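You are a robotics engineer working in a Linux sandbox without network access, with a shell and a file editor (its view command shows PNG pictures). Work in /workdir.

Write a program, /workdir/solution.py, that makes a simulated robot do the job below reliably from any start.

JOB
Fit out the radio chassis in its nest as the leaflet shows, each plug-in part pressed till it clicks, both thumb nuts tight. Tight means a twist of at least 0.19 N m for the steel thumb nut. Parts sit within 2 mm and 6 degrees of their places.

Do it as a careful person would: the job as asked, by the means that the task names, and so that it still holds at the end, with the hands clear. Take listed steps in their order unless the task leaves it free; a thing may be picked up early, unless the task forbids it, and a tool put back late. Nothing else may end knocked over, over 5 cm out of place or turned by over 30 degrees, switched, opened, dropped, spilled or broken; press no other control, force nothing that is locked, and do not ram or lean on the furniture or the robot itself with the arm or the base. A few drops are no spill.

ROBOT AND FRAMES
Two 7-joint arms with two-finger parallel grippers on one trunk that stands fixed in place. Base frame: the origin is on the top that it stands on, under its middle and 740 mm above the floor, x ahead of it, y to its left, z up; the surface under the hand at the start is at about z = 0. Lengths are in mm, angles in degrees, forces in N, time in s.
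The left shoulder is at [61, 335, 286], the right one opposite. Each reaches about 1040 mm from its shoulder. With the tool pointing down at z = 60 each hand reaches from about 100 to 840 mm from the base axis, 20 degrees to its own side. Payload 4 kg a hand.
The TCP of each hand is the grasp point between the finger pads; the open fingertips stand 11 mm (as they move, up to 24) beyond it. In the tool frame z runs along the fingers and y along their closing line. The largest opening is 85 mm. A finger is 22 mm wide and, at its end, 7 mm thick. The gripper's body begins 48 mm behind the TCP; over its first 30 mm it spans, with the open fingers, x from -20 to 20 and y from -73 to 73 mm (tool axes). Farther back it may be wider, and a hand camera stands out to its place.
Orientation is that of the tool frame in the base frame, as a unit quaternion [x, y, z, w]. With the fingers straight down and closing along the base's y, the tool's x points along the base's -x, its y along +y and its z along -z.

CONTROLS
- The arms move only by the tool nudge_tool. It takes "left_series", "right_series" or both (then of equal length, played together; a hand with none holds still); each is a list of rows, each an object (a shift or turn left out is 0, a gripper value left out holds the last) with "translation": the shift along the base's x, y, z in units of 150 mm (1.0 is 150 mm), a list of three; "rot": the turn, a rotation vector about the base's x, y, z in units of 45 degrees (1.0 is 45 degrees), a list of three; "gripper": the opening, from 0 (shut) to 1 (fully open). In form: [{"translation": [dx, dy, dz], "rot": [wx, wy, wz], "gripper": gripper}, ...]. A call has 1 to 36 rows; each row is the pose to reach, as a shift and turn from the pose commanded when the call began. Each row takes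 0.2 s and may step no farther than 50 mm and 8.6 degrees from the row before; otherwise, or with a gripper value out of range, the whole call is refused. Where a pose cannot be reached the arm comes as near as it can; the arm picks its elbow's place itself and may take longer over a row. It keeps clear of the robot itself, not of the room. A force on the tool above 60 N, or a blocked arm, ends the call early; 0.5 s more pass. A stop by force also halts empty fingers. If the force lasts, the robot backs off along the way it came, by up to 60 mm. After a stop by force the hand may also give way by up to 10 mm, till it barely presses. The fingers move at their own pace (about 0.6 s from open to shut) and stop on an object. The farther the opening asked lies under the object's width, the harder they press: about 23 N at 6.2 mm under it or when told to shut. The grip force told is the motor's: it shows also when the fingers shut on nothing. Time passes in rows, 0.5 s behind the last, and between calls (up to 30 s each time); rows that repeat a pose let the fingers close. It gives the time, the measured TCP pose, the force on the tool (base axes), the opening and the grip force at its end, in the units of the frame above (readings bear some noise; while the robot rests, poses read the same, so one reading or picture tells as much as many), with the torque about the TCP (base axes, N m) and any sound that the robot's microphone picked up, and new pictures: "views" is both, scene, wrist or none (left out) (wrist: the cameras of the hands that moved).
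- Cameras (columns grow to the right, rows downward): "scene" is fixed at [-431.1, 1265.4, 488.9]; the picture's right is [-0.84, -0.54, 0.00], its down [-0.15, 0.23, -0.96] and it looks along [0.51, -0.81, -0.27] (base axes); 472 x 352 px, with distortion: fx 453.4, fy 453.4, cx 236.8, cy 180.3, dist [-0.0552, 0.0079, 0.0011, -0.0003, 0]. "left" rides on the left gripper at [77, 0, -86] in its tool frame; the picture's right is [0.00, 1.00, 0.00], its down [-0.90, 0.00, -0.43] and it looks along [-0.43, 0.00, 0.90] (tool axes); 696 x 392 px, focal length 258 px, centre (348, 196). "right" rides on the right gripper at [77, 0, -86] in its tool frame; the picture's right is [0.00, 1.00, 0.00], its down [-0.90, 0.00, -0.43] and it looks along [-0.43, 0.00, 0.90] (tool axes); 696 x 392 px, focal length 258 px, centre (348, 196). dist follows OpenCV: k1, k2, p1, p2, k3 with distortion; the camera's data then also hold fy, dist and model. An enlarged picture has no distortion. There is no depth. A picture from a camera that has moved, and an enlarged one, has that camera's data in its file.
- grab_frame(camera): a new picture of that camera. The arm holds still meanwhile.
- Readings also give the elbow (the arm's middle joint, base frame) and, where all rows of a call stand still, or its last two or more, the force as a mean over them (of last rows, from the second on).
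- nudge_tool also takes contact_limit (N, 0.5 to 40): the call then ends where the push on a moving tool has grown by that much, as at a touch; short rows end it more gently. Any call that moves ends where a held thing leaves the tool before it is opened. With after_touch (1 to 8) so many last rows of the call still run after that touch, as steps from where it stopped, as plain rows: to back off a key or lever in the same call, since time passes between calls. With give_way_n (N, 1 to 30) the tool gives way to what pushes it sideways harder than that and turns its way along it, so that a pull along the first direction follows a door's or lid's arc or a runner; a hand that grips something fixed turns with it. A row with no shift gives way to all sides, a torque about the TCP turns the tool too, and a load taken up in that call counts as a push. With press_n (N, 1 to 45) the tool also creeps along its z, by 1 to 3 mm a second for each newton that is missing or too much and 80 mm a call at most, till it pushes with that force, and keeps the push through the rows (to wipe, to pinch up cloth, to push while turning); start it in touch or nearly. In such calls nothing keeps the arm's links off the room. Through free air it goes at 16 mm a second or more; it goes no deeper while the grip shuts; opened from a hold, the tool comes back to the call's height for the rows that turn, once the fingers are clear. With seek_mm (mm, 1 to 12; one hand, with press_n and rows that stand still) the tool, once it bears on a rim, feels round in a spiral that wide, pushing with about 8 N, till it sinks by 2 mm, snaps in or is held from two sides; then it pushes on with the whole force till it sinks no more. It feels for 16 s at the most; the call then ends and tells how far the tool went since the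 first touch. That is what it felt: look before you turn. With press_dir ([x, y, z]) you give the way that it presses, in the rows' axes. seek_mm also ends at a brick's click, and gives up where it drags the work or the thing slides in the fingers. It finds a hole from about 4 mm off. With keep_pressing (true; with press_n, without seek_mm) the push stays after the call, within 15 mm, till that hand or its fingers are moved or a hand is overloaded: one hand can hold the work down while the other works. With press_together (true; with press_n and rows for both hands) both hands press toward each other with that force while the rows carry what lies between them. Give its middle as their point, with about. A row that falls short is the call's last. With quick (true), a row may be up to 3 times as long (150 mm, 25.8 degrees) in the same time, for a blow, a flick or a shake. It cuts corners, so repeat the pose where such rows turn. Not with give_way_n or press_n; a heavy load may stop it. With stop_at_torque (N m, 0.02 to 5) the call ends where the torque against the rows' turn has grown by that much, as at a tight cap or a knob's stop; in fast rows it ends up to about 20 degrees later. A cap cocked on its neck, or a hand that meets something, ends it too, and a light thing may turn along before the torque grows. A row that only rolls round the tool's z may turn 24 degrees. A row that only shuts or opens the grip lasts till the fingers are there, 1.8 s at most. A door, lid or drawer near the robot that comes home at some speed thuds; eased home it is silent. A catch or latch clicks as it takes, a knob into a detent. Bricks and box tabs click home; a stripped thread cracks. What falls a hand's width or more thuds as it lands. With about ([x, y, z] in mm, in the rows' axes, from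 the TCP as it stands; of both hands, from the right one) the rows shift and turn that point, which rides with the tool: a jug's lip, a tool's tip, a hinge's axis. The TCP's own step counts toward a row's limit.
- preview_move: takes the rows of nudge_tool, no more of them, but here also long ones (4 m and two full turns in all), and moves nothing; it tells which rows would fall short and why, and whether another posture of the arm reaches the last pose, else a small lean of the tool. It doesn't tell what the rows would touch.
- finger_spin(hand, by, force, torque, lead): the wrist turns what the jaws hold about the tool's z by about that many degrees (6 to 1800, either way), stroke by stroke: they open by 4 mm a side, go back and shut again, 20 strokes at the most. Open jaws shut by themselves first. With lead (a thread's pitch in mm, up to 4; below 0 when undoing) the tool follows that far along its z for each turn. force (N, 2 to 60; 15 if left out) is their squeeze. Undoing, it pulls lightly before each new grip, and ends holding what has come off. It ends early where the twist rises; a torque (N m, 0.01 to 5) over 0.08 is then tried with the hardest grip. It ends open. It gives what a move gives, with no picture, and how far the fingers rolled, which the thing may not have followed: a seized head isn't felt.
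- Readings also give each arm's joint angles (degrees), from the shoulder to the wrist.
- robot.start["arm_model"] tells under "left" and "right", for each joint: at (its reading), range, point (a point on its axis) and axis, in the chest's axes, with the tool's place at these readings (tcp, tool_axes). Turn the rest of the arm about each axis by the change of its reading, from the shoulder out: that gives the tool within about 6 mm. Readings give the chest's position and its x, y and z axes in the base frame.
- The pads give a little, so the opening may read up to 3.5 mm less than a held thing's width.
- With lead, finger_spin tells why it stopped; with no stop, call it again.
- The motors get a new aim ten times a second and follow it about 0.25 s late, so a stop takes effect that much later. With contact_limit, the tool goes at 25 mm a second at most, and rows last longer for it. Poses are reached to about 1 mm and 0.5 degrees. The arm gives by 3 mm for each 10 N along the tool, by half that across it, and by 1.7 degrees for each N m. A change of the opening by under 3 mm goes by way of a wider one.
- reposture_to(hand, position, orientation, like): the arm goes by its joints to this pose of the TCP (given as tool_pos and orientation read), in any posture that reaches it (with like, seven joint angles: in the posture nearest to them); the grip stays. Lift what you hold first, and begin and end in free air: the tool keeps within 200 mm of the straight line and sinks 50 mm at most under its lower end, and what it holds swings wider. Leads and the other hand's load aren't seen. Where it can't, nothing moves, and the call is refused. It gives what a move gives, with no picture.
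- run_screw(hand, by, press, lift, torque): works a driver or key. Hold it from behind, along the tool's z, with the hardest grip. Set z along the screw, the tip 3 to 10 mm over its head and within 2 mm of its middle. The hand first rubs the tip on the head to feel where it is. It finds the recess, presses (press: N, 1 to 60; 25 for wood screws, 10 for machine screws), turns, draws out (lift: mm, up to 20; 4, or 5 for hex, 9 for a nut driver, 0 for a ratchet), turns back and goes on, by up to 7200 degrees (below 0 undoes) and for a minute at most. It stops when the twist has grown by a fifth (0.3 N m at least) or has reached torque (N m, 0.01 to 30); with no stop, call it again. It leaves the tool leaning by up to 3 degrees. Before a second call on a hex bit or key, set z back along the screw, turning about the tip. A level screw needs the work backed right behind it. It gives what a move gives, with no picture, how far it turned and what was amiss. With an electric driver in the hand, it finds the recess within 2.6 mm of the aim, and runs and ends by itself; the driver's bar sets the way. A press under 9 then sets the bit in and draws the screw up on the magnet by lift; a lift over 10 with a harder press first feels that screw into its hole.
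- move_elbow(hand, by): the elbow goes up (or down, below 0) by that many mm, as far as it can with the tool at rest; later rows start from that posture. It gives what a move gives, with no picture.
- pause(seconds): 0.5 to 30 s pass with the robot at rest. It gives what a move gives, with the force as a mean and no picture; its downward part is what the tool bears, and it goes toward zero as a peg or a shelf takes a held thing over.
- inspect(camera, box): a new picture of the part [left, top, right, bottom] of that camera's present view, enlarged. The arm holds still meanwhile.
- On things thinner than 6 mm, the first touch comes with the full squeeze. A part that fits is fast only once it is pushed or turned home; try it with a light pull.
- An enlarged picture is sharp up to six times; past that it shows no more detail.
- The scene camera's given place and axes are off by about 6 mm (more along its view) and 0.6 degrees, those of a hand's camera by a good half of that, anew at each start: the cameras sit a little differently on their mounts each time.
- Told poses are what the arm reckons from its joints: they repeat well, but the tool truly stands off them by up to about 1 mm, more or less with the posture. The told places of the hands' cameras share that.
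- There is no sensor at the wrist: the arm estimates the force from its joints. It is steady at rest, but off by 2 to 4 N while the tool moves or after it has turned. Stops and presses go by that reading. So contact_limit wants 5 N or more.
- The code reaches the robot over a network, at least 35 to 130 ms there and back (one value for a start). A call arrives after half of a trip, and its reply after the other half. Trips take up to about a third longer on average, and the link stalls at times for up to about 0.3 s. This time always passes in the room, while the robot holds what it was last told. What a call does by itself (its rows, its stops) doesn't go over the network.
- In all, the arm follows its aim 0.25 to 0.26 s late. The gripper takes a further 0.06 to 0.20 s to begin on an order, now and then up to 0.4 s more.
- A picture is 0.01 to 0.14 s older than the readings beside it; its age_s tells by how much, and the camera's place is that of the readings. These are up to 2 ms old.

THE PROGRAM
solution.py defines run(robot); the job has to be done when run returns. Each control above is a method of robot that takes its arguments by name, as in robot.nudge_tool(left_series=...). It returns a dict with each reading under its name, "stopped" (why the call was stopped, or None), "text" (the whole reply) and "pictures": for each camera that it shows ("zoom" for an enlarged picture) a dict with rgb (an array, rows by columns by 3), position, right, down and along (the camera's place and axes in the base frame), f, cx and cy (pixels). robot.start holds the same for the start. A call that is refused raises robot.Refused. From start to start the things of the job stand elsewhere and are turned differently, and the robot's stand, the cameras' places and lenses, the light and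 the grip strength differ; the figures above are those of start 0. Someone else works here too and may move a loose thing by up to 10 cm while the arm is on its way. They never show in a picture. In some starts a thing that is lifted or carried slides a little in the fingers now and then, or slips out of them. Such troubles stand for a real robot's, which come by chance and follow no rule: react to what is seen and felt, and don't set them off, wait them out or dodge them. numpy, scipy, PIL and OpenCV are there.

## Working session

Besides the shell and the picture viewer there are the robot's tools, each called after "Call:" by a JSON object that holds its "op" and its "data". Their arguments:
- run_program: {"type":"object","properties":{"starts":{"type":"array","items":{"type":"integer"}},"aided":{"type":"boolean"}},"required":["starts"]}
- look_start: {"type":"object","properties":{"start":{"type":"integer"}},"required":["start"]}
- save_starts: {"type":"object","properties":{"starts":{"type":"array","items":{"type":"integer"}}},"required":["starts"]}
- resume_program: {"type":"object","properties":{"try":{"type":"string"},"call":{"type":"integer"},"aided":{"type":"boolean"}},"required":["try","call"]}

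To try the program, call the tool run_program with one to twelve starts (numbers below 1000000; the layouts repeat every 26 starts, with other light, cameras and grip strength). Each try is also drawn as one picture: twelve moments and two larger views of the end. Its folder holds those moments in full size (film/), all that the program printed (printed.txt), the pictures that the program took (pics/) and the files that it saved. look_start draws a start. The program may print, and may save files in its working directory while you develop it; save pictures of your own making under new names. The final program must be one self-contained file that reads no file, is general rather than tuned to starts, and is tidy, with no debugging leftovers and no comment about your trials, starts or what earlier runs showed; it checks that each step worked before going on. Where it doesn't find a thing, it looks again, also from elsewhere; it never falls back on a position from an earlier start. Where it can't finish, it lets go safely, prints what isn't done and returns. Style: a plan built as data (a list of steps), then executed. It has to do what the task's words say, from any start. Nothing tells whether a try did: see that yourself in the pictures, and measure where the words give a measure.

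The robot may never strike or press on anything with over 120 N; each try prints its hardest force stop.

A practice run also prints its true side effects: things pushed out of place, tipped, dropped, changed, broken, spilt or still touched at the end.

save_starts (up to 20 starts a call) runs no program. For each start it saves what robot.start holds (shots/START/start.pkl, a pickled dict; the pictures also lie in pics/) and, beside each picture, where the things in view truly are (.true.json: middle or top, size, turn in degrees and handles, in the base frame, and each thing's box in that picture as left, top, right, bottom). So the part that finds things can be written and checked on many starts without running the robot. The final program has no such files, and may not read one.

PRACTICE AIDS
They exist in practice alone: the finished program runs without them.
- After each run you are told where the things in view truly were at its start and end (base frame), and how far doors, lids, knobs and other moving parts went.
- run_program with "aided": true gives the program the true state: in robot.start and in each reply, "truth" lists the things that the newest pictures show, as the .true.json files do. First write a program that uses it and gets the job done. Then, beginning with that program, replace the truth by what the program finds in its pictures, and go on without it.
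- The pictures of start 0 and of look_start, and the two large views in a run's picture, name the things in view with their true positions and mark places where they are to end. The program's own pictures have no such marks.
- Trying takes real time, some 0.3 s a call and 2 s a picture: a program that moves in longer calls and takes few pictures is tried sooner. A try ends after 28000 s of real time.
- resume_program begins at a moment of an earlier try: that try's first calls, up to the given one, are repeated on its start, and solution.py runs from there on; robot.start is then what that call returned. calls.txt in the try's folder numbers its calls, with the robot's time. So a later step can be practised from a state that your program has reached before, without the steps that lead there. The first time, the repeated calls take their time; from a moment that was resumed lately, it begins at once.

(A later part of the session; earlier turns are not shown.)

```bash
cd /workdir; cat src/f_ways.py src/g_sight.py
```

```text
# ---------------------------------------------------------------- postures and ways between them

CARRY_HEIGHT = 95.0     # a carried thing's foot stays this high, well over the studs
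LOOK_BACK = 75.0        # the tool stands this far back from a thing to look at it


@dataclass(eq=False)
class Station:
    """Tool poses that an arm takes in turn, the first reached by its joints, with one swing of the elbow."""
    side: str
    poses: list
    joints: np.ndarray
    hand: np.ndarray
    cost: float


def station_for(side, poses, hand, space):
    """The most comfortable station for these poses, or None."""
    best = None
    for swivel in (0, 20, -20, 40, -40, 60, -60):
        if best and best.cost <= 0.15 * abs(swivel):
            break
        joints = [joints_for(side, pose, swivel) for pose in poses]
        if any(row is None for row in joints):
            continue
        joints = np.array(joints)
        balls = body_balls(side, joints, hand)
        clear = space.clearance(balls).min(0)
        if clear[ARM_BALLS:].min() < 0:
            return None
        if clear.min() >= 0:
            crowded = np.maximum(0, 1 - clear / np.clip(balls[0, :, 3], 3, 25)) ** 2 * np.clip(balls[0, :, 3] / 2, 1, 10)
            strained = np.maximum(0, 1 - np.minimum(joints - JOINT_LOW, JOINT_HIGH - joints).min(0) / 15) ** 2
            cost = crowded.sum() + 8 * strained.sum() + 0.15 * abs(swivel)
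            if not best or cost < best.cost:
                best = Station(side, poses, joints, hand, cost)
    return best


def waypoints(side, rolls):
    """Postures high over the bench, to pass through or to wait in."""
    found = []
    for azimuth, (reach, z) in itertools.product(range(-135, 136, 15), ((300, 210), (480, 210), (260, 400), (480, 400))):
        joints = joints_for(side, upright_tool(side, *apply(at(*SHOULDER[side][:2], z, azimuth), reach * X)))
        found += [np.r_[joints[:6], roll] for roll in rolls if joints is not None]
    return found


def sweep(start, end):
    """The joint angles along a move."""
    return np.linspace(start, end, 3 + int(np.abs(end - start)[:6].max() / 2.5 + abs(end[6] - start[6]) / 10))


def route(side, start, goal, hand, space):
    """Postures that lead to the goal by plain joint moves, all clear of the space; or None."""
    nodes = [start, goal] + waypoints(side, {start[6], goal[6], 0.0})
    for tool, up in itertools.product(links(side, [start, goal])[2], (60, 140, 260)):
        nodes += [joints for joints in [joints_for(side, shifted(tool, up * Z))] if joints is not None]
    clear = space.clearance(body_balls(side, nodes, hand))
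    needed = np.minimum(15, clear[:2].min(0) - 3)
    nodes = np.array(nodes)[(clear >= needed).all(1)]
    lengths = np.abs(nodes[:, None] - nodes[None])
    lengths = lengths.max(2) + 0.3 * lengths[..., :6].sum(2) + 30 * (1 - np.eye(len(nodes)))

    def free(a, b):
        joints = sweep(nodes[a], nodes[b])
        track = links(side, joints)[2][:, :3, 3]
        return (np.linalg.norm(track - np.linspace(track[0], track[-1], len(track)), axis=1).max() < 170
                and track[:, 2].min() > track[[0, -1], 2].min() - 35
                and all((space.clearance(body_balls(side, rows, hand)) >= needed).all() for rows in (joints[2::4], joints)))

    queue, reached = [(0.0, 0.0, (0,))], set()
    for _ in range(6000):
        if not queue:
            break
        _, length, path = heapq.heappop(queue)
        if path[-1] in reached or len(path) > 1 and not free(*path[-2:]):
            continue
        if path[-1] == 1:
            return nodes[list(path[1:])]
        reached.add(path[-1])
        for k in set(range(len(nodes))) - reached:
            heapq.heappush(queue, (length + lengths[path[-1], k] + lengths[k, 1], length + lengths[path[-1], k], path + (k,)))
    return None


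@dataclass(eq=False)
class Grasp:
    """The tool's pose in a thing's frame, and the thing's width between the fingers."""
    pose: np.ndarray
    width: float


def grasp_of(kind, turn, pitch, fitting):
    """The grasp from above, turned about the thing's axis and pitched about the fingers' closing line."""
    x, y, length, width, low, high = kind.blocks[-1]
    width = length if turn % 180 and kind.symmetry >= 180 else width
    lowest = (kind.rim if fitting else low + 0.5) + 1.5
    tips = max(kind.tips, lowest + 11 * abs(np.sin(np.radians(pitch))))
    middle = (high - tips) / 2
    pose = at(x, y, tips + middle * np.cos(np.radians(pitch)), turn) @ DOWN @ pose_of(turn=pitch * Y)
    return Grasp(pose @ at(z=middle - fingertip(width)), width)


@dataclass(eq=False)
class Transfer:
    """How one arm takes a thing and brings it to a goal pose."""
    grasp: Grasp
    goal: np.ndarray
    take: Station
    leave: Station
    cost: float


class Planner:
    """Chooses the arm, the grasp and the postures for moving one thing."""

    def __init__(self, room, thing, shunned, postures):
        self.thing, self.kind, self.shunned, self.postures = thing, thing.kind, shunned, postures
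        self.space, self.sight = Space(room.solids(without=thing)), Space(room.uprights()[-2:])

    def station(self, side, poses, opening):
        station = station_for(side, poses, hand_balls(opening), self.space)
        if station:
            station.cost += sum(25 for other, pose in self.shunned if other == side and max(gap(pose, poses[0])) < 6)
        return station

    def taking(self, side, pose, grasp):
        tool = pose @ grasp.pose
        look = tool @ at(z=-LOOK_BACK)
        if self.sight.in_sight((look @ CAMERA)[:3, 3], apply(pose, self.kind.outer()[1::2] * [0.5, 0.5, 1])).all():
            station = self.station(side, [look, shifted(tool, 22 * Z), tool, shifted(tool, CARRY_HEIGHT * Z)], grasp.width + 12)
            if station:
                station.cost += travel_price(self.postures[side], station.joints[0])
            return station

    def leaving(self, side, goal, grasp, spinning=False):
        tool = goal @ grasp.pose
        high = shifted(tool, max(35, CARRY_HEIGHT - goal[2, 3]) * Z)
        station = self.station(side, [high, tool], grasp.width + 6)
        if station and spinning:
            joints = [np.r_[station.joints[1, :6], roll] for roll in range(-180, 180, 15)]
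            station.cost += 3 * max(0, 10 - self.space.clearance(body_balls(side, joints, station.hand[:5]))[:, ARM_BALLS:].min())
        return station

    def direct(self, pose, goal, action):
        """The best way to fit the thing from that pose with one grasp, or None."""
        kind, best = self.kind, None
        turns = range(0, 360, min(180, kind.symmetry))
        for pitch, side in itertools.product((0,) if action == "screw" else (0, 8, -8, 16, -16, 24, -24), SHOULDER):
            price = 0.4 * abs(pitch) + 0.04 * pitch ** 2
            if best and best.cost <= price:
                break
            grasps = {turn: grasp_of(kind, turn, pitch, True) for turn in turns}
            takes = {turn: self.taking(side, pose, grasps[turn]) for turn in turns}
            leaves = {turn: any(takes.values()) and self.leaving(side, goal, grasps[turn], action == "screw") for turn in turns}
            for a, b in itertools.product(turns, repeat=2):
                if takes[a] and leaves[b] and (b - a) % kind.symmetry == 0:
                    cost = price + takes[a].cost + leaves[b].cost + travel_price(takes[a].joints[-1], leaves[b].joints[0])
                    if not best or cost < best.cost:
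                        best = Transfer(grasps[a], goal @ at(yaw=b - a), takes[a], leaves[b], cost)
        return best

    def easiest_take(self):
        """The best (cost, grasp, station) for lifting the thing just to set it down elsewhere, or None."""
        kind, best = self.kind, None
        turns = range(0, 360, 180 if kind.blocks[-1][2] > 60 or kind is BOARD else min(90, kind.symmetry))
        for pitch, side in itertools.product((0, 10, -10, 20, -20, 30, -30, 40, -40, 50, -50), SHOULDER):
            price = 0.2 * abs(pitch) + 0.005 * pitch ** 2
            if best and best[0] <= price:
                break
            for turn in turns:
                grasp = grasp_of(kind, turn, pitch, False)
                take = self.taking(side, self.thing.pose, grasp)
                if take and (not best or price + take.cost < best[0]):
                    best = price + take.cost, grasp, take
        return best

    def via_bench(self, price, grasp, take, spots, goal, action):
        """The best way to set the thing down at one of some free spots, from where it can be fitted; or None."""
        best = None
        for spot, yaw in itertools.product(spots, range(0, 360, 45)):
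            rest = at(*spot[:2], 0, yaw)
            leave = self.leaving(take.side, rest, grasp)
            if leave and (not best or price + leave.cost < best.cost - 15):
                onward = self.direct(rest, goal, action)
                cost = price + leave.cost + travel_price(take.joints[-1], leave.joints[0]) + (onward.cost if onward else np.inf)
                if onward and (not best or cost < best.cost):
                    best = Transfer(grasp, rest, take, leave, cost)
        return best


def travel_price(start, end):
    return 0.02 * np.abs(start - end).max()


# ---------------------------------------------------------------- finding things in pictures

def bench_tint(view):
    """The commonest warm colour on the surface in front of the robot."""
    places = view.on_plane(view.pixels()[::3, ::3], 0)
    tints = tint_of(view.soft[::3, ::3])[(abs(places[..., 0] - 280) < 280) & (abs(places[..., 1]) < 620)]
    tints = tints[(tints[:, 2] > 4.2) & (abs(tints[:, 1] + 0.33) < 0.23) & (abs(tints[:, 0] - 0.11) < 0.19)]
    if not len(tints):
        raise Trouble("the bench is not in view")
    groups = [np.linalg.norm(tints[:, :2] - tint[:2], axis=1) < 0.045 for tint in tints[::1 + len(tints) // 200]]
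    return np.median(tints[max(groups, key=np.sum)], 0)


def bench_evidence(view, points):
    """1 where a point shows as bare bench, -1 where it shows as something else, 0 where it does not show."""
    pixels = view.project(points)
    return np.where(view.shows(pixels) & ((points - view.eye) @ view.pose[:3, 2] > 50), view.read(view.bare, pixels) * 2 - 1, 0)


def find_bench(views):
    """The bench's pose: the rectangle of its size that holds the most of its colour."""
    line = np.arange(-1100, 1101, 10.0)
    grid = np.stack(np.meshgrid(line + 250, line, [0.0], indexing="ij"), -1)[:, :, 0]
    evidence = np.array([bench_evidence(view, grid) for view in views])
    bare = cv2.morphologyEx((evidence.max(0) > 0).astype(np.uint8), cv2.MORPH_OPEN, np.ones((3, 3)))
    worth = np.where(bare, 1, -0.5 * evidence.any(0)).astype(np.float32)
    found = []
    for yaw in np.arange(-80, 80.1, 0.5):
        turned = cv2.warpAffine(worth, cv2.getRotationMatrix2D((110, 110), -yaw, 1), worth.shape)
        sums = cv2.boxFilter(turned, -1, (BENCH_SIZE[::-1] // 10 + 1).astype(int), normalize=False, borderType=cv2.BORDER_CONSTANT)
        found.append((sums.max(), yaw, *line[list(np.unravel_index(sums.argmax(), sums.shape))]))
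    _, yaw, x, y = max(found)
    return at(250, 0, 0, yaw) @ at(x, y)


def on_bench(bench, points, inset=0.0):
    return (np.abs(apply(inverse(bench), points)[..., :2]) < BENCH_SIZE / 2 - inset).all(-1)


def leaflet_shape():
    shape, face = Shape(8.0), unit((0, -264, 135))
    for a, b in zip(LEAFLET_SHEET, np.roll(LEAFLET_SHEET, 1, 0)):
        shape.line(a, b, face, unit((a + b) / 2 - LEAFLET_SHEET.mean(0)), -1)
    return shape


LEAFLET, BENCH = leaflet_shape(), Shape(16.0).rect(0, 0, *BENCH_SIZE, 0, 1)


def find_leaflet(views, bench):
    """The leaflet's pose: where a sheet that faces the robot has bare bench just outside its edges alone."""
    edge, out = LEAFLET.rows[::2, :3], LEAFLET.rows[::2, 9:12]
    rings = np.stack([np.maximum(edge + 12 * out, [-999, -999, 0]) - 6 * Y, edge - 8 * out, edge - 30 * out])
    guesses = [bench @ at(*guess) for guess in itertools.product(range(180, 321, 8), range(-300, 301, 10), [0], range(-108, -71, 3))]
    points = np.array([apply(guess, rings) for guess in guesses])
    score = sum((bench_evidence(view, points) > 0).sum(2) @ [1, -1, -1] for view in views)
    return guesses[score.argmax()]


def true_up(views, shape, pose):
    """The pose of the bench or the leaflet, fitted to the borders of the bare bench."""
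    return refine([view.silhouette() for view in views], shape, pose, (10, 10, 0.01, 0.01, 0.01, 2), (24, 16, 10, 6))[0]


def resemblance(tints, kind):
    """How like a kind's colour each tint is, from 0 to 1."""
    spread = np.r_[0.06 + 0.2 * np.abs(kind.tint[:2]).max() * np.array([0.8, 1.2]), 0.4]
    return np.exp(-0.5 * (((tints - np.float32(kind.tint)) / np.float32(spread)) ** 2).sum(-1))


def top_points(kind, pose):
    """Points spread over the upper face of a thing."""
    x, y, length, width, low, high = kind.blocks[0]
    half = np.array([length, width, high - low]) / 2
    up = np.abs(pose[2, :3]).argmax()
    lines = [np.linspace(-0.7, 0.7, 9) * half[k] if k != up else [np.sign(pose[2, k]) * half[k]] for k in range(3)]
    return apply(pose @ at(x, y, (low + high) / 2), list(itertools.product(*lines)))


def filled(view, kind, pose):
    """The share of a thing's top that shows in its colour, or None if too little of it shows."""
    pixels = view.project(top_points(kind, pose))
    pixels = pixels[view.shows(pixels)]
    if len(pixels) > 40:
        return ((resemblance(view.read(view.tints, pixels), kind) > 0.1) & ~view.read(view.bare, pixels)).mean()


def apartness(view, kind, pose):
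    """The share of bare bench in a narrow ring round a thing."""
    points = apply(pose, kind.outer() if kind.symmetry > 30 else np.vstack(
        [apply(at(yaw=yaw), kind.outer() * [0.71, 0.71, 1]) for yaw in range(0, 90, 15)]))
    ring = (view.cover(points, 5) > view.cover(points, 2)) & (view.hidden == 0)
    return view.bare[ring].mean() if ring.any() else 0.0


def settle(view, kind, pose, reach):
    """The exact pose of a thing that rests near a guess, and how well its edges fit there."""
    reaches = [r for r in (8, 5, 3, 2, 1.4, 1, 0.6, 0.4) if 0.8 / view.scale(pose[:3, 3]) <= r <= reach] or [reach]
    if kind is BOARD:
        return refine([view], kind.shape, pose, (5, 5, 6, 4, 4, 3), reaches)
    slack = (4, 4, 0.01 if kind.symmetry == 30 else min(8, 400 / kind.size[0]))
    middle = at(*pose[:3, 3])
    x, quality = fit([view], kind.shape, lambda x, _: middle @ at(x[0], x[1], 0, x[2]) @ inverse(middle) @ pose, slack, reaches)
    return middle @ at(x[0], x[1], 0, x[2]) @ inverse(middle) @ pose, quality


def could_be(view, kind, pixels):
    """Those of a patch's pixels that have a kind's colour, if the patch may well hold such a thing; or None."""
    length, width, height = kind.size
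    alike = pixels[resemblance(view.read(view.tints, pixels), kind) > 0.15]
    area = view.scale(view.on_plane(pixels.mean(0), 0)) ** -2
    fits = len(alike) * area > 0.15 * length * width and len(pixels) * area < 12 * (length + height) * (width + height)
    return alike.tolist() if fits else None


def recognise(view, kind, blob):
    """The best (score, pose) for a thing of that kind within a patch, given as a layer of the picture."""
    length, _, height = kind.size
    pixels = np.argwhere(blob & ~view.bare & (view.hidden == 0))[:, ::-1]
    alike = len(pixels) and could_be(view, kind, pixels)
    if not alike:
        return 0.0, None
    places = view.on_plane(alike[::3], 0.8 * height)
    middle = np.median(places, 0)
    step = np.clip(length / 40, 1.5, 4)
    radius = np.clip(np.percentile(np.linalg.norm(places - middle, axis=1), 95) - length / 4, 5 * step, 12 * step)
    yaws = [0] if kind.symmetry == 30 else np.arange(0, kind.symmetry, min(10, np.degrees(2.5 * step / length)))
    guesses = [at(*middle[:2], 6 if kind is BOARD else 0, yaw) for yaw in yaws]
    results = []
    for _, guess in search(view, kind.shape, guesses, radius, step)[:4]:
        pose, quality = settle(view, kind, guess, 2 * step)
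        results.append((quality * (filled(view, kind, pose) or 0) * apartness(view, kind, pose), pose))
    return max(results, key=lambda result: result[0])


def bench_layer(view, bench):
    """The part of the picture that lies within the bench's edges."""
    bare = view.bare & (view.hidden == 0) & on_bench(bench, view.on_plane(view.pixels(), 0), -10)
    bare = cv2.morphologyEx(bare.astype(np.uint8), cv2.MORPH_OPEN, np.ones((5, 5)))
    layer = np.zeros_like(bare)
    if bare.any():
        cv2.fillConvexPoly(layer, cv2.convexHull(cv2.findNonZero(bare)), 1)
    return cv2.erode(layer, np.ones((5, 5))) > 0


def blobs(view, within):
    """Layers for the patches that are not bare bench, the largest first."""
    odd = cv2.morphologyEx((within & ~view.bare & (view.hidden == 0)).astype(np.uint8), cv2.MORPH_OPEN, np.ones((2, 2)))
    count, labels, stats, middles = cv2.connectedComponentsWithStats(cv2.morphologyEx(odd, cv2.MORPH_CLOSE, np.ones((3, 3))))
    areas = {k: stats[k, cv2.CC_STAT_AREA] / view.scale(view.on_plane(middles[k], 10)) ** 2 for k in range(1, count)}
    return [labels == k for k in sorted(areas, key=areas.get, reverse=True) if areas[k] > 60]


def steep(eye, points, angle=42):
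    """Whether points are seen from no farther off the vertical than that."""
    return np.linalg.norm((points - eye)[..., :2], axis=-1) < eye[2] * np.tan(np.radians(angle))


def redness(views, point):
    """How red the pictures are round a point."""
    spots = point + np.array(list(itertools.product((-1.5, 0, 1.5), repeat=3)))
    return sum(view.read(view.tints, view.project(spots))[:, 0].max() for view in views if view.shows(view.project(point)))
```

```bash
cd /workdir; cat src/h_arm.py src/i_cell.py
```

```text
# ---------------------------------------------------------------- one arm

class Arm:
    """An arm with its gripper and camera. Its poses are given as its camera sees the room."""

    def __init__(self, robot, side):
        self.robot, self.side = robot, side
        self.mount = np.eye(4)      # how the camera sits off its told place
        self.offsets = []           # the tool's place by the camera's data less its reading
        self.bench = None           # the bench's tint in this camera
        self.chassis = None         # where this arm finds the chassis
        self.sounds = []
        self.load = self.held = None
        self.read(robot.start)
        self.aim = self.reading

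    def read(self, reply):
        self.reading = pose_of(reply[f"{self.side}_tool_pos"])
        self.reading[:3, :3] = Rotation.from_quat(reply[f"{self.side}_orientation"]).as_matrix()
        self.joints = np.array(reply[f"{self.side}_joint angles"], float)
        self.opening = reply[f"{self.side}_grip_width"]
        self.stopped = reply["stopped"]
        self.sounds += re.findall(r"snap|click|pop|thud", " ".join(re.findall(r"heard:.*", reply["text"])))

    def call(self, control, **arguments):
        try:
            reply = getattr(self.robot, control)(**arguments)
        except self.robot.Refused as refusal:
            raise Trouble(f"the robot refused a move: {refusal}") from None
        self.read(reply)
        return reply

    @property
    def bias(self):
        return np.mean(self.offsets[-6:], 0) if self.offsets else np.zeros(3)

    @property
    def pose(self):
        return shifted(self.reading, self.bias)

    def check(self, goal):
        """Makes sure that the tool has come to its goal and still holds its load."""
        distance, angle = gap(self.reading, goal)
        self.aim = self.reading if self.stopped or distance > 4 or angle > 3 else goal
        if self.load and self.opening < 0.5 * min(self.load.kind.size):
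            raise Trouble(f"the {self.load.kind.name} left the fingers")
        return self.aim is goal

    def swing(self, pose, joints):
        """Goes to a pose by the joints."""
        goal = shifted(pose, -self.bias)
        self.call("reposture_to", hand=self.side, position=goal[:3, 3].tolist(),
                  orientation=Rotation.from_matrix(goal[:3, :3]).as_quat().tolist(), like=joints.tolist())
        if not self.check(goal):
            raise Trouble(f"the arm did not reach its posture: {self.stopped}")

    def shift(self, pose, step, opening=None, **limits):
        """Goes straight to a pose, in rows of that length; tells whether it got there."""
        goal = shifted(pose, -self.bias)
        way, turn = goal[:3, 3] - self.aim[:3, 3], turn_of(goal @ inverse(self.aim))
        count = int(np.clip(np.ceil(max(np.linalg.norm(way) / step, np.linalg.norm(turn) / 6)), 1, 35))
        rows = [{"translation": (way * share / 150).tolist(), "rot": (turn * share / 45).tolist()}
                for share in [*np.arange(1, count + 1) / count, 1]]
        if opening is not None:
            rows[0]["gripper"] = opening / 85
        self.call("nudge_tool", **{f"{self.side}_series": rows}, **limits)
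        return self.check(goal)

    def move(self, pose, step=25.0, opening=None):
        if not self.shift(pose, step, opening):
            raise Trouble(f"the hand did not reach its place: {self.stopped}")

    def rise(self, height, step=25.0):
        self.move(shifted(self.aim, self.bias + height * Z), step)

    def push(self, pose, force, step):
        """Goes straight down to a pose till it meets that force; tells whether it met it."""
        if self.shift(pose, step, contact_limit=force):
            return False
        self.aim = shifted(pose, [-self.bias[0], -self.bias[1], self.reading[2, 3] - pose[2, 3]])
        return True

    def feel(self, pose, force, step):
        """Like push, but a stop counts only when it comes twice at one height."""
        height = np.inf
        while self.push(pose, force, step):
            if self.reading[2, 3] > height - 0.8:
                return True
            height = self.reading[2, 3]
        return False

    def grip(self, opening):
        self.call("nudge_tool", **{f"{self.side}_series": [{"gripper": opening / 85}] * 3})

    def rest(self):
        self.call("pause", seconds=0.5)

    def picture(self, points=None):
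        """A view from the camera, enlarged to some points if they are given, with the fingers marked."""
        if points is None:
            picture = self.robot.grab_frame(camera=self.side)["pictures"][self.side]
        else:
            local = apply(inverse(self.pose @ CAMERA @ self.mount), points)
            pixels = (PICTURE / 2 + FOCAL_LENGTH * local[:, :2] / np.maximum(local[:, 2:], 10)).clip(0, PICTURE)
            box = np.r_[np.minimum(pixels.min(0), PICTURE - 16), np.maximum(pixels.max(0), pixels.min(0) + 16).clip(0, PICTURE)]
            picture = self.robot.inspect(camera=self.side, box=box.tolist())["pictures"]["zoom"]
        view = View(picture, self.mount)
        self.offsets.append((view.told @ inverse(CAMERA))[:3, 3] - self.reading[:3, 3])
        self.hide_fingers(view)
        return view

    def hide_fingers(self, view):
        tool, tip, half = view.told @ inverse(CAMERA), fingertip(self.opening), self.opening / 2
        for s in (1, -1):
            view.hide(apply(tool, corners((-11.5, s * (half + 0.5), tip - 40), (11.5, s * (half + 9), tip))), 0.5)
            view.hide(apply(tool, corners((-20, s * (half - 3), tip - 75), (20, s * (half + 32), tip - 38))), 1)
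            view.hide(apply(tool, corners((-20, 0, -90), (20, s * (half + 25), -46))), 1)

    def balls(self):
        return body_balls(self.side, self.joints, hand_balls(self.opening))[0]

    def carrying(self):
        """The hand with its load, as balls in the tool frame."""
        hand = hand_balls(self.opening)
        if not self.load:
            return hand
        length, width, _ = self.load.kind.size
        foot = [(x, y, 4) for x in np.linspace(-length / 2, length / 2, 2 + length // 20)
                for y in np.linspace(-width / 2, width / 2, 2 + width // 20)]
        return np.vstack([hand, np.c_[apply(self.held, foot), np.full(len(foot), 4)]])


# ---------------------------------------------------------------- both arms in the room: moving and looking

SURVEY_HEIGHT = 340.0
RECOGNISED = 0.42       # the least score at which a thing counts as found


class Cell:
    """The robot in its room: brings the arms about safely and keeps track of where things are."""

    def __init__(self, robot):
        self.arms = {side: Arm(robot, side) for side in SHOULDER}
        self.shunned = []
        views = [self.start_view(name, picture) for name, picture in robot.start["pictures"].items()]
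        bench = true_up(views, BENCH, find_bench(views))
        self.room = Room(bench, true_up(views, LEAFLET, find_leaflet(views, bench)))
        grid = [(x, y, 0) for x in range(-380, 381, 20) for y in range(-580, 581, 20)]
        cells = apply(bench, grid)
        near = np.min([np.linalg.norm((cells - shoulder)[:, :2], axis=1) for shoulder in SHOULDER.values()], 0) < 850
        self.cells = cells[near & (Space(self.room.uprights()).distance(cells + 10 * Z) > 0)]
        self.seen_bare = np.zeros(len(self.cells), bool)
        self.outlooks = [(side, pose, self.covered_from(pose)) for side, pose in self.outlook_poses()
                         if joints_for(side, pose) is not None]
        self.wide_views = []

    def start_view(self, name, picture):
        view = View(picture)
        if name in self.arms:
            self.arms[name].hide_fingers(view)
        self.hide_robot(view, name)
        bench = bench_tint(view)
        if name in self.arms:
            self.arms[name].bench = bench
        return view.compare(bench)

    def hide_robot(self, view, camera):
        for side, arm in self.arms.items():
            for solid in ball_solids(arm.balls()[:ARM_BALLS if side == camera else None]):
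                view.hide(solid.points(), 8)
        for solid in TRUNK:
            view.hide(solid.points(), 3)

    def other(self, arm):
        return next(other for other in self.arms.values() if other is not arm)

    # moving

    def travel(self, station):
        """Brings an arm to the first pose of a station; the other one gives way."""
        arm = self.arms[station.side]
        hand, solids = arm.carrying(), self.room.solids(without=arm.load)
        try:
            way = route(arm.side, arm.joints, station.joints[0], hand, Space(solids))
            if way is not None:
                track = np.vstack([sweep(a, b)[::2] for a, b in zip([arm.joints, *way], way)] + [station.joints])
                self.give_way(self.other(arm), body_balls(arm.side, track, hand).reshape(-1, 4))
                way = route(arm.side, arm.joints, station.joints[0], hand, Space(solids + ball_solids(self.other(arm).balls(), 10)))
            if way is None:
                raise Trouble("there is no free way for the arm")
            self.follow(arm, way[:-1])
            arm.swing(station.poses[0], station.joints[0])
        except Trouble:
            self.shunned.append((station.side, station.poses[0]))
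            raise
        return arm

    @staticmethod
    def follow(arm, way):
        for joints in way:
            arm.swing(links(arm.side, joints)[2][0], joints)

    def give_way(self, arm, needed):
        """Takes an idle arm to a posture well away from some balls, unless it is already."""
        hand = arm.carrying()

        def room_left(joints):
            balls = body_balls(arm.side, joints, hand)[0]
            return (cdist(balls[:, :3], needed[:, :3]) - balls[:, 3:] - needed[:, 3]).min()

        def worth(joints):
            tool = links(arm.side, joints)[2][0, :3, 3]
            aside = min(500, np.linalg.norm((tool - self.room.bench[:3, 3])[:2])) + 0.3 * tool[2]
            return min(90, room_left(joints)) + 0.1 * aside - 0.1 * np.abs(joints - arm.joints).max()

        now = room_left(arm.joints)
        if now > 50:
            return
        space = Space(self.room.solids() + ball_solids(self.other(arm).balls(), 10))
        places = [joints for joints in waypoints(arm.side, {np.clip(arm.joints[6], -100, 100)})
                  if space.clearance(body_balls(arm.side, joints, hand)).min() > 15 and room_left(joints) > now + 8]
        for joints in sorted(places, key=worth, reverse=True)[:4]:
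            way = route(arm.side, arm.joints, joints, hand, space)
            if way is not None:
                return self.follow(arm, way)

    # looking

    def look(self, arm, points=None, without=None):
        """A view in which the robot, the leaflet and the known things but one are marked as of no use."""
        view = arm.picture(points)
        self.hide_robot(view, arm.side)
        view.compare(arm.bench)
        if points is None and arm.pose[2, 3] > 250:
            self.wide_views.append(copy.deepcopy(view))
            self.room.bench = true_up(self.wide_views, BENCH, self.room.bench)
            self.room.leaflet = true_up(self.wide_views, LEAFLET, self.room.leaflet)
        view.hide(apply(self.room.leaflet, np.vstack([LEAFLET_SHEET, LEAFLET_SHEET[:2] * [1, -1, 0]])), 4)
        for thing in self.room.things:
            if thing is not without:
                self.hide_thing(view, thing)
        return view

    @staticmethod
    def hide_thing(view, thing):
        for block in thing.kind.blocks + (((0, 0, 166, 136, 0, 9),) if thing.kind is BOARD else ()):
            view.hide(block_solid(thing.pose, *block).points(), 3)

    @staticmethod
    def outlook_poses():
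        for side, azimuth, reach, roll in itertools.product(SHOULDER, range(-120, 121, 20), (260, 380, 500, 610), (0, 80, -80, 160, -160)):
            yield side, upright_tool(side, *apply(at(*SHOULDER[side][:2], SURVEY_HEIGHT, azimuth), reach * X), roll)

    def covered_from(self, pose):
        """Which cells of the bench the camera would show well from a tool pose."""
        camera = pose @ CAMERA
        local = apply(inverse(camera), self.cells)
        pixels = PICTURE / 2 + FOCAL_LENGTH * local[:, :2] / np.maximum(local[:, 2:], 1)
        covered = ((pixels > 25) & (pixels < [670, 220])).all(1) & steep(camera[:3, 3], self.cells)
        covered[covered] = Space(self.room.uprights()).in_sight(camera[:3, 3], self.cells[covered] + 20 * Z)
        return covered

    def missing(self, kinds):
        """Those of a list of kinds, which may repeat, that are not among the known things."""
        known = [thing.kind for thing in self.room.things]
        return [kind for kind in dict.fromkeys(kinds) if known.count(kind) < kinds.count(kind)]

    def survey(self, kinds, around=None, spread=150.0, tries=14):
        """Looks over the bench, first round a place if one is given, till things of all these kinds are known."""
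        interest = np.ones(len(self.cells))
        if around is not None:
            interest = 0.01 + np.exp(-0.5 * (np.linalg.norm((self.cells - around)[:, :2], axis=1) / spread) ** 2)
        outlooks = list(self.outlooks)
        for _ in range(tries):
            if not self.missing(kinds):
                return
            station, covered = self.best_outlook(outlooks, interest)
            try:
                arm = self.travel(station)
            except Trouble as trouble:
                note("survey trouble", trouble)  # dev
                continue
            arm.rest()
            interest *= np.where(self.scan(arm, kinds), 0.01, np.where(covered, 0.4, 1))
        if self.missing(kinds):
            raise Trouble("not found: " + ", ".join(kind.name for kind in self.missing(kinds)))

    def best_outlook(self, outlooks, interest):
        """Takes the most telling outlook that can be reached off the list."""
        def worth(outlook):
            side, pose, covered = outlook
            return interest[covered].sum() / (1 + np.abs(joints_for(side, pose) - self.arms[side].joints).max() / 400)

        space = Space(self.room.solids())
        outlooks.sort(key=worth)
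        while outlooks:
            side, pose, covered = outlooks.pop()
            station = station_for(side, [pose], hand_balls(self.arms[side].opening), space)
            if station and station.cost < 8:
                return station, covered
        raise Trouble("there is no place left to look from")

    def scan(self, arm, kinds):
        """Looks closely at each unknown patch in view; gives the cells that are then accounted for."""
        view = self.look(arm)
        within, unclear = bench_layer(view, self.room.bench), np.zeros_like(view.hidden)
        while self.missing(kinds):
            blob = next(iter(blobs(view, within & (unclear == 0))), None)
            if blob is None:
                break
            pixels = np.argwhere(blob)[:, ::-1]
            thing = None
            if steep(view.eye, view.on_plane(pixels.mean(0), 0), 50) and any(
                    could_be(view, kind, pixels) for kind in self.missing(kinds)):
                thing = self.identify(arm, view, blob, kinds)
            if thing:
                self.room.things.append(thing)
                self.hide_thing(view, thing)
            else:
                unclear |= cv2.dilate(blob.astype(np.uint8), np.ones((3, 3)))
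        pixels = view.project(self.cells)
        plain = cv2.erode((within & view.bare & (view.hidden == 0)).astype(np.uint8), np.ones((9, 9)))
        self.seen_bare |= view.shows(pixels) & (view.read(plain, pixels) > 0)
        known = Space(self.room.solids()[3:]).distance(self.cells + 5 * Z) < 0
        note("scan", [kind.name for kind in self.missing(kinds)], self.room.bench[:2, 3], self.room.leaflet[:2, 3])  # dev
        return known | view.shows(pixels) & (view.read(plain, pixels) > 0) & steep(view.eye, self.cells)

    def identify(self, arm, view, blob, kinds):
        """The thing that a patch shows in an enlarged picture, or None."""
        pixels = np.argwhere(blob)[:, ::-1]
        room = 14 * view.scale(view.on_plane(pixels.mean(0), 0))
        close = self.look(arm, view.on_plane(corners(pixels.min(0) - room, pixels.max(0) + room), 0))
        layer = view.read(cv2.dilate(blob.astype(np.uint8), np.ones((3, 3))), view.project(close.on_plane(close.pixels(), 0))) > 0
        results = [(*recognise(close, kind, layer), kind) for kind in self.missing(kinds)]
        score, pose, kind = max(results, key=lambda result: result[0])
        note("identify", view.on_plane(pixels.mean(0), 10), [(k.name, round(s, 2)) for s, _, k in results if s > 0.02])  # dev
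        keep("blob", (close, layer, [(s, p, k.name) for s, p, k in results]))  # dev
        return Thing(kind, pose) if score > RECOGNISED else None

    def calibrate(self, arm, chassis):
        """Finds how the camera sits on the hand, and the chassis's exact place, from views of it from all round."""
        views, space = [], Space(self.room.solids())
        shifts = sorted(itertools.product(range(-60, 61, 30), range(-60, 61, 30), (0, 50)), key=np.linalg.norm)
        for roll in sorted((-135, -45, 45, 135), reverse=bool(arm.joints[6] > 0)):
            poses = (upright_tool(arm.side, *chassis.pose[:3, 3] + shift + 170 * Z, roll) @ at(-10) for shift in shifts)
            stations = (station_for(arm.side, [pose], hand_balls(arm.opening), space) for pose in poses)
            station = next((station for station in stations if station and station.cost < 8), None)
            if station:
                self.travel(station).rest()
                views.append(self.look(arm, apply(chassis.pose, CHASSIS.outer(6)), without=chassis))

        def place(x, view):
            return view.pose @ inverse(view.told @ pose_of(x[3:6], x[6:9])) @ chassis.pose @ at(x[0], x[1], 0, x[2])

        if len(views) < 3:
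            raise Trouble("the chassis cannot be seen from enough sides")
        x, quality = fit(views, CHASSIS.shape, place, (10, 10, 3, 4, 4, 4, 0.5, 0.5, 0.5), (8, 6, 4, 3, 2, 1.5, 1, 0.6, 0.4))
        note("calibrate", x, quality)  # dev
        if quality < 0.5:
            raise Trouble("the chassis does not show clearly")
        arm.mount, pose = pose_of(x[3:6], x[6:9]), chassis.pose @ at(x[0], x[1], 0, x[2])
        for view in views:
            view.pose = view.told @ arm.mount
        chassis.pose = arm.chassis = max((pose, pose @ at(yaw=180)), key=lambda pose: redness(views, apply(pose, RED_PIN)))
        note("chassis", chassis.pose[:3, 3], yaw_of(chassis.pose), [redness(views, apply(p, RED_PIN)) for p in (pose, pose @ at(yaw=180))])  # dev
        self.wide_views = []
```

```bash
cd /workdir; cat src/j_job.py; cat build.sh dev/wrap.py dev/lg.sh dev/lib.py
```

```text
# ---------------------------------------------------------------- the job

NUDGES = [(0, 0), (0, 0), (0.8, 0), (-0.8, 0), (0, 0.7), (0, -0.7), (1.6, 0), (-1.6, 0)]
NUT_TORQUE = 0.22       # N m, a little over what counts as tight


class Job(Cell):
    """Carries out the steps of the plan."""

    def prepare(self):
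        self.survey([CHASSIS], self.room.bench[:3, 3], 100)
        self.chassis, self.board = self.room.things[0], None
        self.chassis.fitted = True
        for arm in sorted(self.arms.values(), key=lambda arm: gap(arm.pose, self.chassis.pose)[0]):
            self.calibrate(arm, self.chassis)
        self.survey([step.kind for step in PLAN])
        keep("room", (self.room.bench, self.room.leaflet, [(t.kind.name, t.pose) for t in self.room.things], self.cells, self.seen_bare))  # dev

    def do(self, step):
        """Fits one part; after a trouble it tidies up, looks for the part and begins anew."""
        for _ in range(8):
            try:
                self.survey([other.kind for other in PLAN if other.kind is step.kind], self.last_place)
                thing, transfer, final = self.choose(step)
                note("STEP", step.title, transfer.take.side, "pitch", round(tilt_of(transfer.grasp.pose)), "cost", round(transfer.cost), "final", final, thing.pose[:3, 3])  # dev
                arm = self.take(thing, transfer)
                self.travel(transfer.leave)
                if not final:
                    self.set_down(arm, transfer.goal)
                    continue
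                getattr(self, step.action)(arm, step, inverse(self.chassis.pose) @ transfer.goal)
                return
            except Trouble as trouble:
                note("TROUBLE", trouble)  # dev
                last = trouble
                self.recover()
        raise last

    last_place = None

    def recover(self):
        for arm in self.arms.values():
            if arm.load:
                raise RuntimeError("trouble with load")
            if arm.pose[2, 3] < 110:
                arm.rise(120 - arm.pose[2, 3])

    def choose(self, step):
        """The part to take, how to move it, and whether that move fits it or only brings it nearer."""
        goal, options = self.chassis.pose @ at(*step.place), []
        postures = {side: arm.joints for side, arm in self.arms.items()}
        for thing in [thing for thing in self.room.things if thing.kind is step.kind and not thing.fitted]:
            planner = Planner(self.room, thing, self.shunned, postures)
            transfer = planner.direct(thing.pose, goal, step.action)
            options += [(transfer.cost, thing, transfer, True)] if transfer else []
            easiest = planner.easiest_take() if not transfer or transfer.cost > 30 else None
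            if easiest and (not transfer or easiest[0] + 25 < transfer.cost):
                transfer = planner.via_bench(*easiest, self.free_spots(thing), goal, step.action)
                options += [(transfer.cost + 20, thing, transfer, False)] if transfer else []
        if not options:
            raise Trouble(f"the {step.kind.name} is out of reach")
        return min(options, key=lambda option: option[0])[1:]

    def free_spots(self, thing):
        """Places on the bench with room for a thing and the fingers, spread out, those near the chassis first."""
        needed = np.hypot(*thing.kind.size[:2]) / 2 + 25
        taken = self.cells[~self.seen_bare & (np.linalg.norm(self.cells - thing.pose[:3, 3], axis=1) > needed - 15)]
        free = ((cdist(self.cells, taken).min(1) > needed - 5) & on_bench(self.room.bench, self.cells, needed + 20)
                & (Space(self.room.solids(without=thing)[1:]).distance(self.cells + 5 * Z) > needed))
        spots = []
        for cell in sorted(self.cells[free], key=lambda cell: np.linalg.norm(cell - self.chassis.pose[:3, 3])):
            if all(np.linalg.norm(cell - spot) > 70 for spot in spots):
                spots.append(cell)
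        return spots[:20]

    def take(self, thing, transfer):
        """Grips a thing where a close look shows it, and lifts it."""
        kind, grasp = thing.kind, transfer.grasp
        arm = self.travel(transfer.take)
        arm.grip(grasp.width + 12)
        view = self.look(arm, apply(thing.pose, kind.outer(10)), without=thing)
        pose, quality = settle(view, kind, thing.pose, 3)
        note("hover", kind.name, quality, filled(view, kind, pose), (pose - thing.pose)[:3, 3], gap(pose, thing.pose)[1])  # dev
        keep("hover", (view, kind.name, thing.pose, pose))  # dev
        if quality < 0.45 or (filled(view, kind, pose) or 0) < 0.35:
            self.lose(thing)
            raise Trouble(f"the {kind.name} is no longer where it was")
        thing.pose, tool = pose, pose @ grasp.pose
        arm.move(shifted(tool, 22 * Z))
        if arm.feel(tool, 7, 3):
            raise Trouble(f"the fingers met something beside the {kind.name}")
        arm.grip(0)
        if abs(arm.opening - grasp.width) > 2.5:
            arm.grip(grasp.width + 12)
            raise Trouble(f"the fingers did not close on the {kind.name}")
        miss = inverse(arm.pose) @ tool
        arm.load, arm.held = thing, pose_of(miss[:3, 3] * [1, 0, 1], turn_of(miss) * Y) @ inverse(grasp.pose)
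        arm.rise(CARRY_HEIGHT)
        return arm

    def lose(self, thing):
        self.room.things.remove(thing)
        self.last_place = thing.pose[:3, 3]

    def let_go(self, arm, pose, fitted):
        thing, arm.load = arm.load, None
        thing.pose, thing.fitted = pose, fitted
        arm.grip(arm.opening + 6)
        arm.rise(max(35, CARRY_HEIGHT - pose[2, 3]))

    def set_down(self, arm, goal):
        """Stands the load on the bench."""
        self.check_load(arm)
        tool = goal @ inverse(arm.held)
        arm.move(shifted(tool, 38 * Z))
        arm.feel(shifted(tool, 6 * Z), 6, 4)
        arm.feel(shifted(tool, -4 * Z), 6, 1.5)
        height = (arm.pose @ arm.held)[2, 3]
        note("set down", height)  # dev
        if height > 4:
            raise Trouble("something is in the way on the bench")
        self.let_go(arm, goal, False)

    def check_load(self, arm):
        """Looks at the load, and corrects how it is held if it has slid."""
        thing, kind = arm.load, arm.load.kind
        view = self.close_view(arm, thing)
        slack = (3, 0.2, 3, 0.3, 4, 0.3)
        grip = at(*apply(inverse(arm.held), fingertip(arm.opening) * Z - 5 * Z))
        grip[:3, :3] = arm.held[:3, :3].T

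        def place(x, _=None):
            return arm.pose @ arm.held @ grip @ pose_of(x[:3], x[3:]) @ inverse(grip)

        x, quality = fit([view], kind.shape, place, slack, (4, 3, 2, 1.4, 1, 0.6, 0.4))
        note("in hand", kind.name, x, quality)  # dev
        keep("held", (view, kind.name, arm.pose, arm.held, arm.opening))  # dev
        if kind is BOARD or kind is BRIDGE or np.hypot(x[0], x[2]) > 2 or abs(x[4]) > 4:
            arm.held = inverse(arm.pose) @ place(x)
        return view

    def close_view(self, arm, thing):
        view = arm.picture(apply(arm.pose @ arm.held, thing.kind.outer(25)))
        return view.compare(arm.bench)

    def plug(self, arm, step, place):
        """Presses the load into its socket till it clicks."""
        kind = step.kind
        arm.move(shifted(arm.chassis @ place @ inverse(arm.held), 35 * Z))
        view = self.check_load(arm)
        for thing in self.room.things:
            if thing.fitted and thing is not self.board and thing is not self.chassis:
                view.hide(apply(thing.pose, thing.kind.outer()), 1)
        view.hide(apply(arm.pose @ arm.held, kind.outer()), 1.5)
        board, quality = refine([view], BOARD.shape, arm.chassis @ self.board_place, (0.7, 0.7, 0.3, 0.1, 0.1, 0.2), (1.5, 1, 0.6, 0.4))
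        note("board", (inverse(arm.chassis @ self.board_place) @ board)[:3, 3], quality)  # dev
        seat = board @ at(z=-BOARD_LEVEL) @ place
        for nudge in NUDGES:
            tool = seat @ at(*nudge) @ inverse(arm.held)
            arm.move(shifted(tool, (kind.rim + 2.5) * Z), 12)
            arm.sounds.clear()
            for force in (9, 14, 19, 23):
                (arm.feel if force < 10 else arm.push)(shifted(tool, -9 * Z), force, 1)
                height = (arm.pose @ arm.held)[2, 3] - seat[2, 3]
                note("plug", nudge, force, round(height, 1), (inverse(seat) @ arm.pose @ arm.held)[:2, 3], arm.sounds)  # dev
                if "snap" in arm.sounds:
                    self.let_go(arm, seat, True)
                    self.verify(arm, seat, kind)  # dev
                    return
                if height > kind.rim - 1.8:
                    break
        raise Trouble(f"the {kind.name} does not click into its socket")

    def verify(self, arm, seat, kind):  # dev
        view = arm.picture(apply(seat, kind.outer(10))).compare(arm.bench)  # dev
        keep("seated", (view, kind.name, seat))  # dev
        note("seated", kind.name, arm.sounds)  # dev

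    def thread_on(self, arm, step, place, rest):
        """Lowers the load over the studs till it rests at about that height over its place; gives its seat."""
        seat = arm.chassis @ place
        above = STUD_TOP + 3 - seat[2, 3]
        arm.move(shifted(seat @ inverse(arm.held), (above + 4) * Z))
        self.check_load(arm)
        for nudge in NUDGES:
            tool = seat @ at(*nudge) @ inverse(arm.held)
            arm.move(shifted(tool, above * Z), 12)
            if not arm.feel(shifted(tool, max(rest + 2, above - 10) * Z), 6, 1.5):
                if not arm.feel(shifted(tool, (rest + 2) * Z), 7, 3):
                    arm.feel(shifted(tool, (rest - 5) * Z), 7, 1.5)
            height = (arm.pose @ arm.held)[2, 3] - seat[2, 3]
            note("thread on", nudge, round(height, 1), (inverse(seat) @ arm.pose @ arm.held)[:2, 3])  # dev
            if height < rest + 1.5:
                return seat
        raise Trouble(f"the {step.kind.name} does not go over the studs")

    def lay(self, arm, step, place):
        thing = arm.load
        seat = self.thread_on(arm, step, place, 0)
        self.let_go(arm, seat, True)
        if step.kind is BOARD:
            view = arm.picture(apply(seat, BOARD.outer(4)))
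            pose, quality = refine([view], BOARD.shape, seat, (1, 1, 3, 1, 1, 1), (2, 1.4, 1, 0.6, 0.4))
            self.board, self.board_place = thing, inverse(arm.chassis) @ pose
            note("board seated", self.board_place[:3, 3], turn_of(self.board_place), quality)  # dev
            self.board_place = at(*self.board_place[:2, 3], BOARD_LEVEL, yaw_of(self.board_place))
        else:  # dev
            self.verify(arm, seat, step.kind)  # dev

    def screw(self, arm, step, place):
        thing = arm.load
        seat = self.thread_on(arm, step, place, 6.6)
        thing.pose, thing.fitted, arm.load = seat, True, None
        tool = seat @ inverse(arm.held)
        for turn, torque in ((1080, 0.2), (1080, 0.2), (720, NUT_TORQUE), (720, NUT_TORQUE)):
            reply = arm.call("finger_spin", hand=arm.side, by=turn, force=15, torque=torque, lead=1.0)
            arm.aim = arm.reading
            view = arm.picture(apply(seat, NUT.outer(8)))
            pose, quality = refine([view], NUT.shape, shifted(seat, 3 * Z), (0.2, 0.2, 4, 0.01, 0.01, 0.01), (4, 3, 2, 1, 0.6, 0.4))
            height = pose[2, 3] - seat[2, 3]
            note("spun", height, quality, arm.pose[:3, 3] - tool[:3, 3], reply["text"][-300:].replace("\n", " | "))  # dev
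            keep("nut", (view, seat))  # dev
            centred = arm.pose.copy()
            centred[:3, 3] = tool[:3, 3] + (np.clip(height, 0, 6.6) + 2) * Z
            arm.move(centred)
            if "torque asked" in reply["text"] and height < 1.2:
                arm.call("finger_spin", hand=arm.side, by=120, force=15, torque=0.3, lead=0.0)
                arm.aim = arm.reading
                return arm.rise(40)
        raise Trouble("the nut does not come tight")


def run(robot):
    job = Job(robot)
    job.prepare()
    for step in PLAN:
        job.do(step)
    print("done")
#!/bin/bash
# build.sh final | MAIN
cd /workdir
if [ "$1" = final ]; then cat src/*.py | grep -v '# dev$' > solution.py; else (cat src/*.py dev/wrap.py; cat $2 </dev/null; echo "MAIN = $1") > solution.py; fi
python3 -c "import ast;ast.parse(open('solution.py').read())"


# ---- development wrapper
import pickle, time, traceback
np.set_printoptions(precision=2, suppress=True, linewidth=200)
LOG = None; NOW = [0.0]; COUNT = [0]; CALLS = [0]; TRUTH = [None]
def note(*a):
    LOG.write(f"[{NOW[0]:.0f} #{CALLS[0]}] " + " ".join(str(x) for x in a).replace('np.float64', '').replace('np.float32', '').replace('array', '') + "\n"); LOG.flush()
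def slim(x):
    if isinstance(x, View):
        return dict(view=1, jpg=cv2.imencode('.png', x.rgb.astype(np.uint8))[1], told=x.told, pose=x.pose, f=x.f, middle=x.middle, hidden=np.packbits(x.hidden > 0),
                    bench=None if x.tints is None else tint_of(x.soft[0, 0]) - x.tints[0, 0])
    if isinstance(x, np.ndarray) and x.dtype == bool and x.ndim == 2: return dict(bits=np.packbits(x), shape=x.shape)
    if isinstance(x, (list, tuple)): return [slim(y) for y in x]
    return x
def keep(name, data):
    COUNT[0] += 1
    pickle.dump((slim(data), TRUTH[0]), open(f"{COUNT[0]:03d}_{name}.pkl", "wb")); note("   kept", f"{COUNT[0]:03d}_{name}")
class Proxy:
    def __init__(s, robot): s.r = robot; s.start = robot.start; s.Refused = robot.Refused
    def __getattr__(s, name):
        def call(**k):
            side = k.get('hand') or k.get('camera') or ('left' if 'left_series' in k else 'right' if 'right_series' in k else s.side)
            s.side = side
            try: r = getattr(s.r, name)(**k)
            except s.r.Refused as e:
                note('   REFUSED', name, k.get('position'), k.get('like'), e); raise
            NOW[0] = r.get('t', NOW[0]); CALLS[0] += 1; TRUTH[0] = r.get('truth', TRUTH[0])
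            if name not in ('grab_frame', 'inspect', 'pause'):
                extra = [l for l in r['text'].split('\n') if not l.startswith(('left_', 'right_', 'chest', 't:', 'stopped in', 'left joints', 'right joints', 'truth'))]
                rows = k.get(side + '_series')
                what = f"{np.array(rows[-1].get('translation', [0, 0, 0])) * 150} g={rows[0].get('gripper', -1 / 85) * 85:.0f} lim={k.get('contact_limit')}" if rows else np.round(k['like']).astype(int) if 'like' in k else {a: b for a, b in k.items() if a != 'hand'}
                note('     ', side[0], name[:5], what, '->', r[side + '_tool_pos'], 'w', r[side + '_grip_width'], 'F', r[side + '_contact_force'], *([np.round(r[side + '_joint angles']).astype(int)] if not rows else []), (r['stopped'] or '')[:150], *extra)
            return r
        return call
plain_run = globals().get('run')
def survey_only(robot):
    cell = Cell(robot)
    cell.survey([CHASSIS], cell.room.bench[:3, 3], 100)
    chassis = cell.room.things[0]
    for arm in sorted(cell.arms.values(), key=lambda arm: np.linalg.norm((arm.pose - chassis.pose)[:2, 3])): cell.calibrate(arm, chassis)
    try: cell.survey([step.kind for step in PLAN])
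    finally:
        pickle.dump((cell.room.bench, cell.room.leaflet, [(t.kind.name, t.pose) for t in cell.room.things], cell.cells, cell.seen_bare), open('room.pkl', 'wb'))
        print('found', len(cell.room.things), 'at', NOW[0])
def run(robot):
    global LOG
    LOG = open('log.txt', 'w'); t = time.time()
    try: MAIN(Proxy(robot))
    except Exception as e: print('CRASH', repr(e)[:200]); note(traceback.format_exc())
    print('robot time', NOW[0], 'real', round(time.time() - t), 'cpu', round(time.process_time()))
#!/bin/bash
grep -v '^\S* \S*       \|kept' /workdir/runs/$1/log.txt | sed 's/[()]//g; s/\([0-9]\.[0-9][0-9]\)[0-9]*/\1/g; s/  */ /g' | cut -c1-${2:-190}
import sys,pickle,glob,json,time,os
sys.path.insert(0,'/workdir/dev')
exec(compile(''.join(open(f).read() for f in sorted(glob.glob('/workdir/src/*.py'))),'/workdir/all.py','exec'))
open('/workdir/all.py','w').write(''.join(open(f).read() for f in sorted(glob.glob('/workdir/src/*.py'))))
np.set_printoptions(precision=2,suppress=True,linewidth=170)
def load(f): return pickle.load(open(f,'rb'))
KINDS={s.kind.name:s.kind for s in PLAN}
def true_things(s):
    out=[]
    for c in('scene','left','right'):
        for t in json.load(open(f'/workdir/shots/{s}/pics/000_{c}.true.json'))['things']:
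            if not any(u['name']==t['name'] and u['centre']==t['centre'] for u in out): out.append(t)
    return out
def draw(view,shape,pose,sc=2,im=None,col=(255,0,255)):
    if im is None: im=cv2.resize(view.rgb[:,:,::-1].astype(np.uint8),None,fx=sc,fy=sc,interpolation=cv2.INTER_CUBIC)
    rows,px,n=view.outline(shape,pose)
    for p in px[view.shows(px)]: cv2.circle(im,tuple(np.rint((p+.5)*sc-.5).astype(int)),1,col,-1)
    return im
def note(*a): pass
def keep(*a): pass
def fat(x):
    if isinstance(x,dict) and 'view' in x:
        v=View(dict(rgb=cv2.imdecode(x['jpg'],1),right=x['told'][:3,0],down=x['told'][:3,1],along=x['told'][:3,2],position=x['told'][:3,3],f=x['f'],cx=x['middle'][0]+.5,cy=x['middle'][1]+.5))
        v.pose=x['pose'];v.hidden=np.unpackbits(x['hidden'])[:v.hidden.size].reshape(v.hidden.shape)
        if x['bench'] is not None: v.tints=tint_of(v.soft)-x['bench'];v.bare=is_bare(v.tints)
        return v
    if isinstance(x,dict) and 'bits' in x: return np.unpackbits(x['bits'])[:np.prod(x['shape'])].reshape(x['shape'])>0
    if isinstance(x,list): return [fat(y) for y in x]
    return x
def kept(f):
    d,t=load(f);return fat(d),t
KINDS['chassis']=CHASSIS
```

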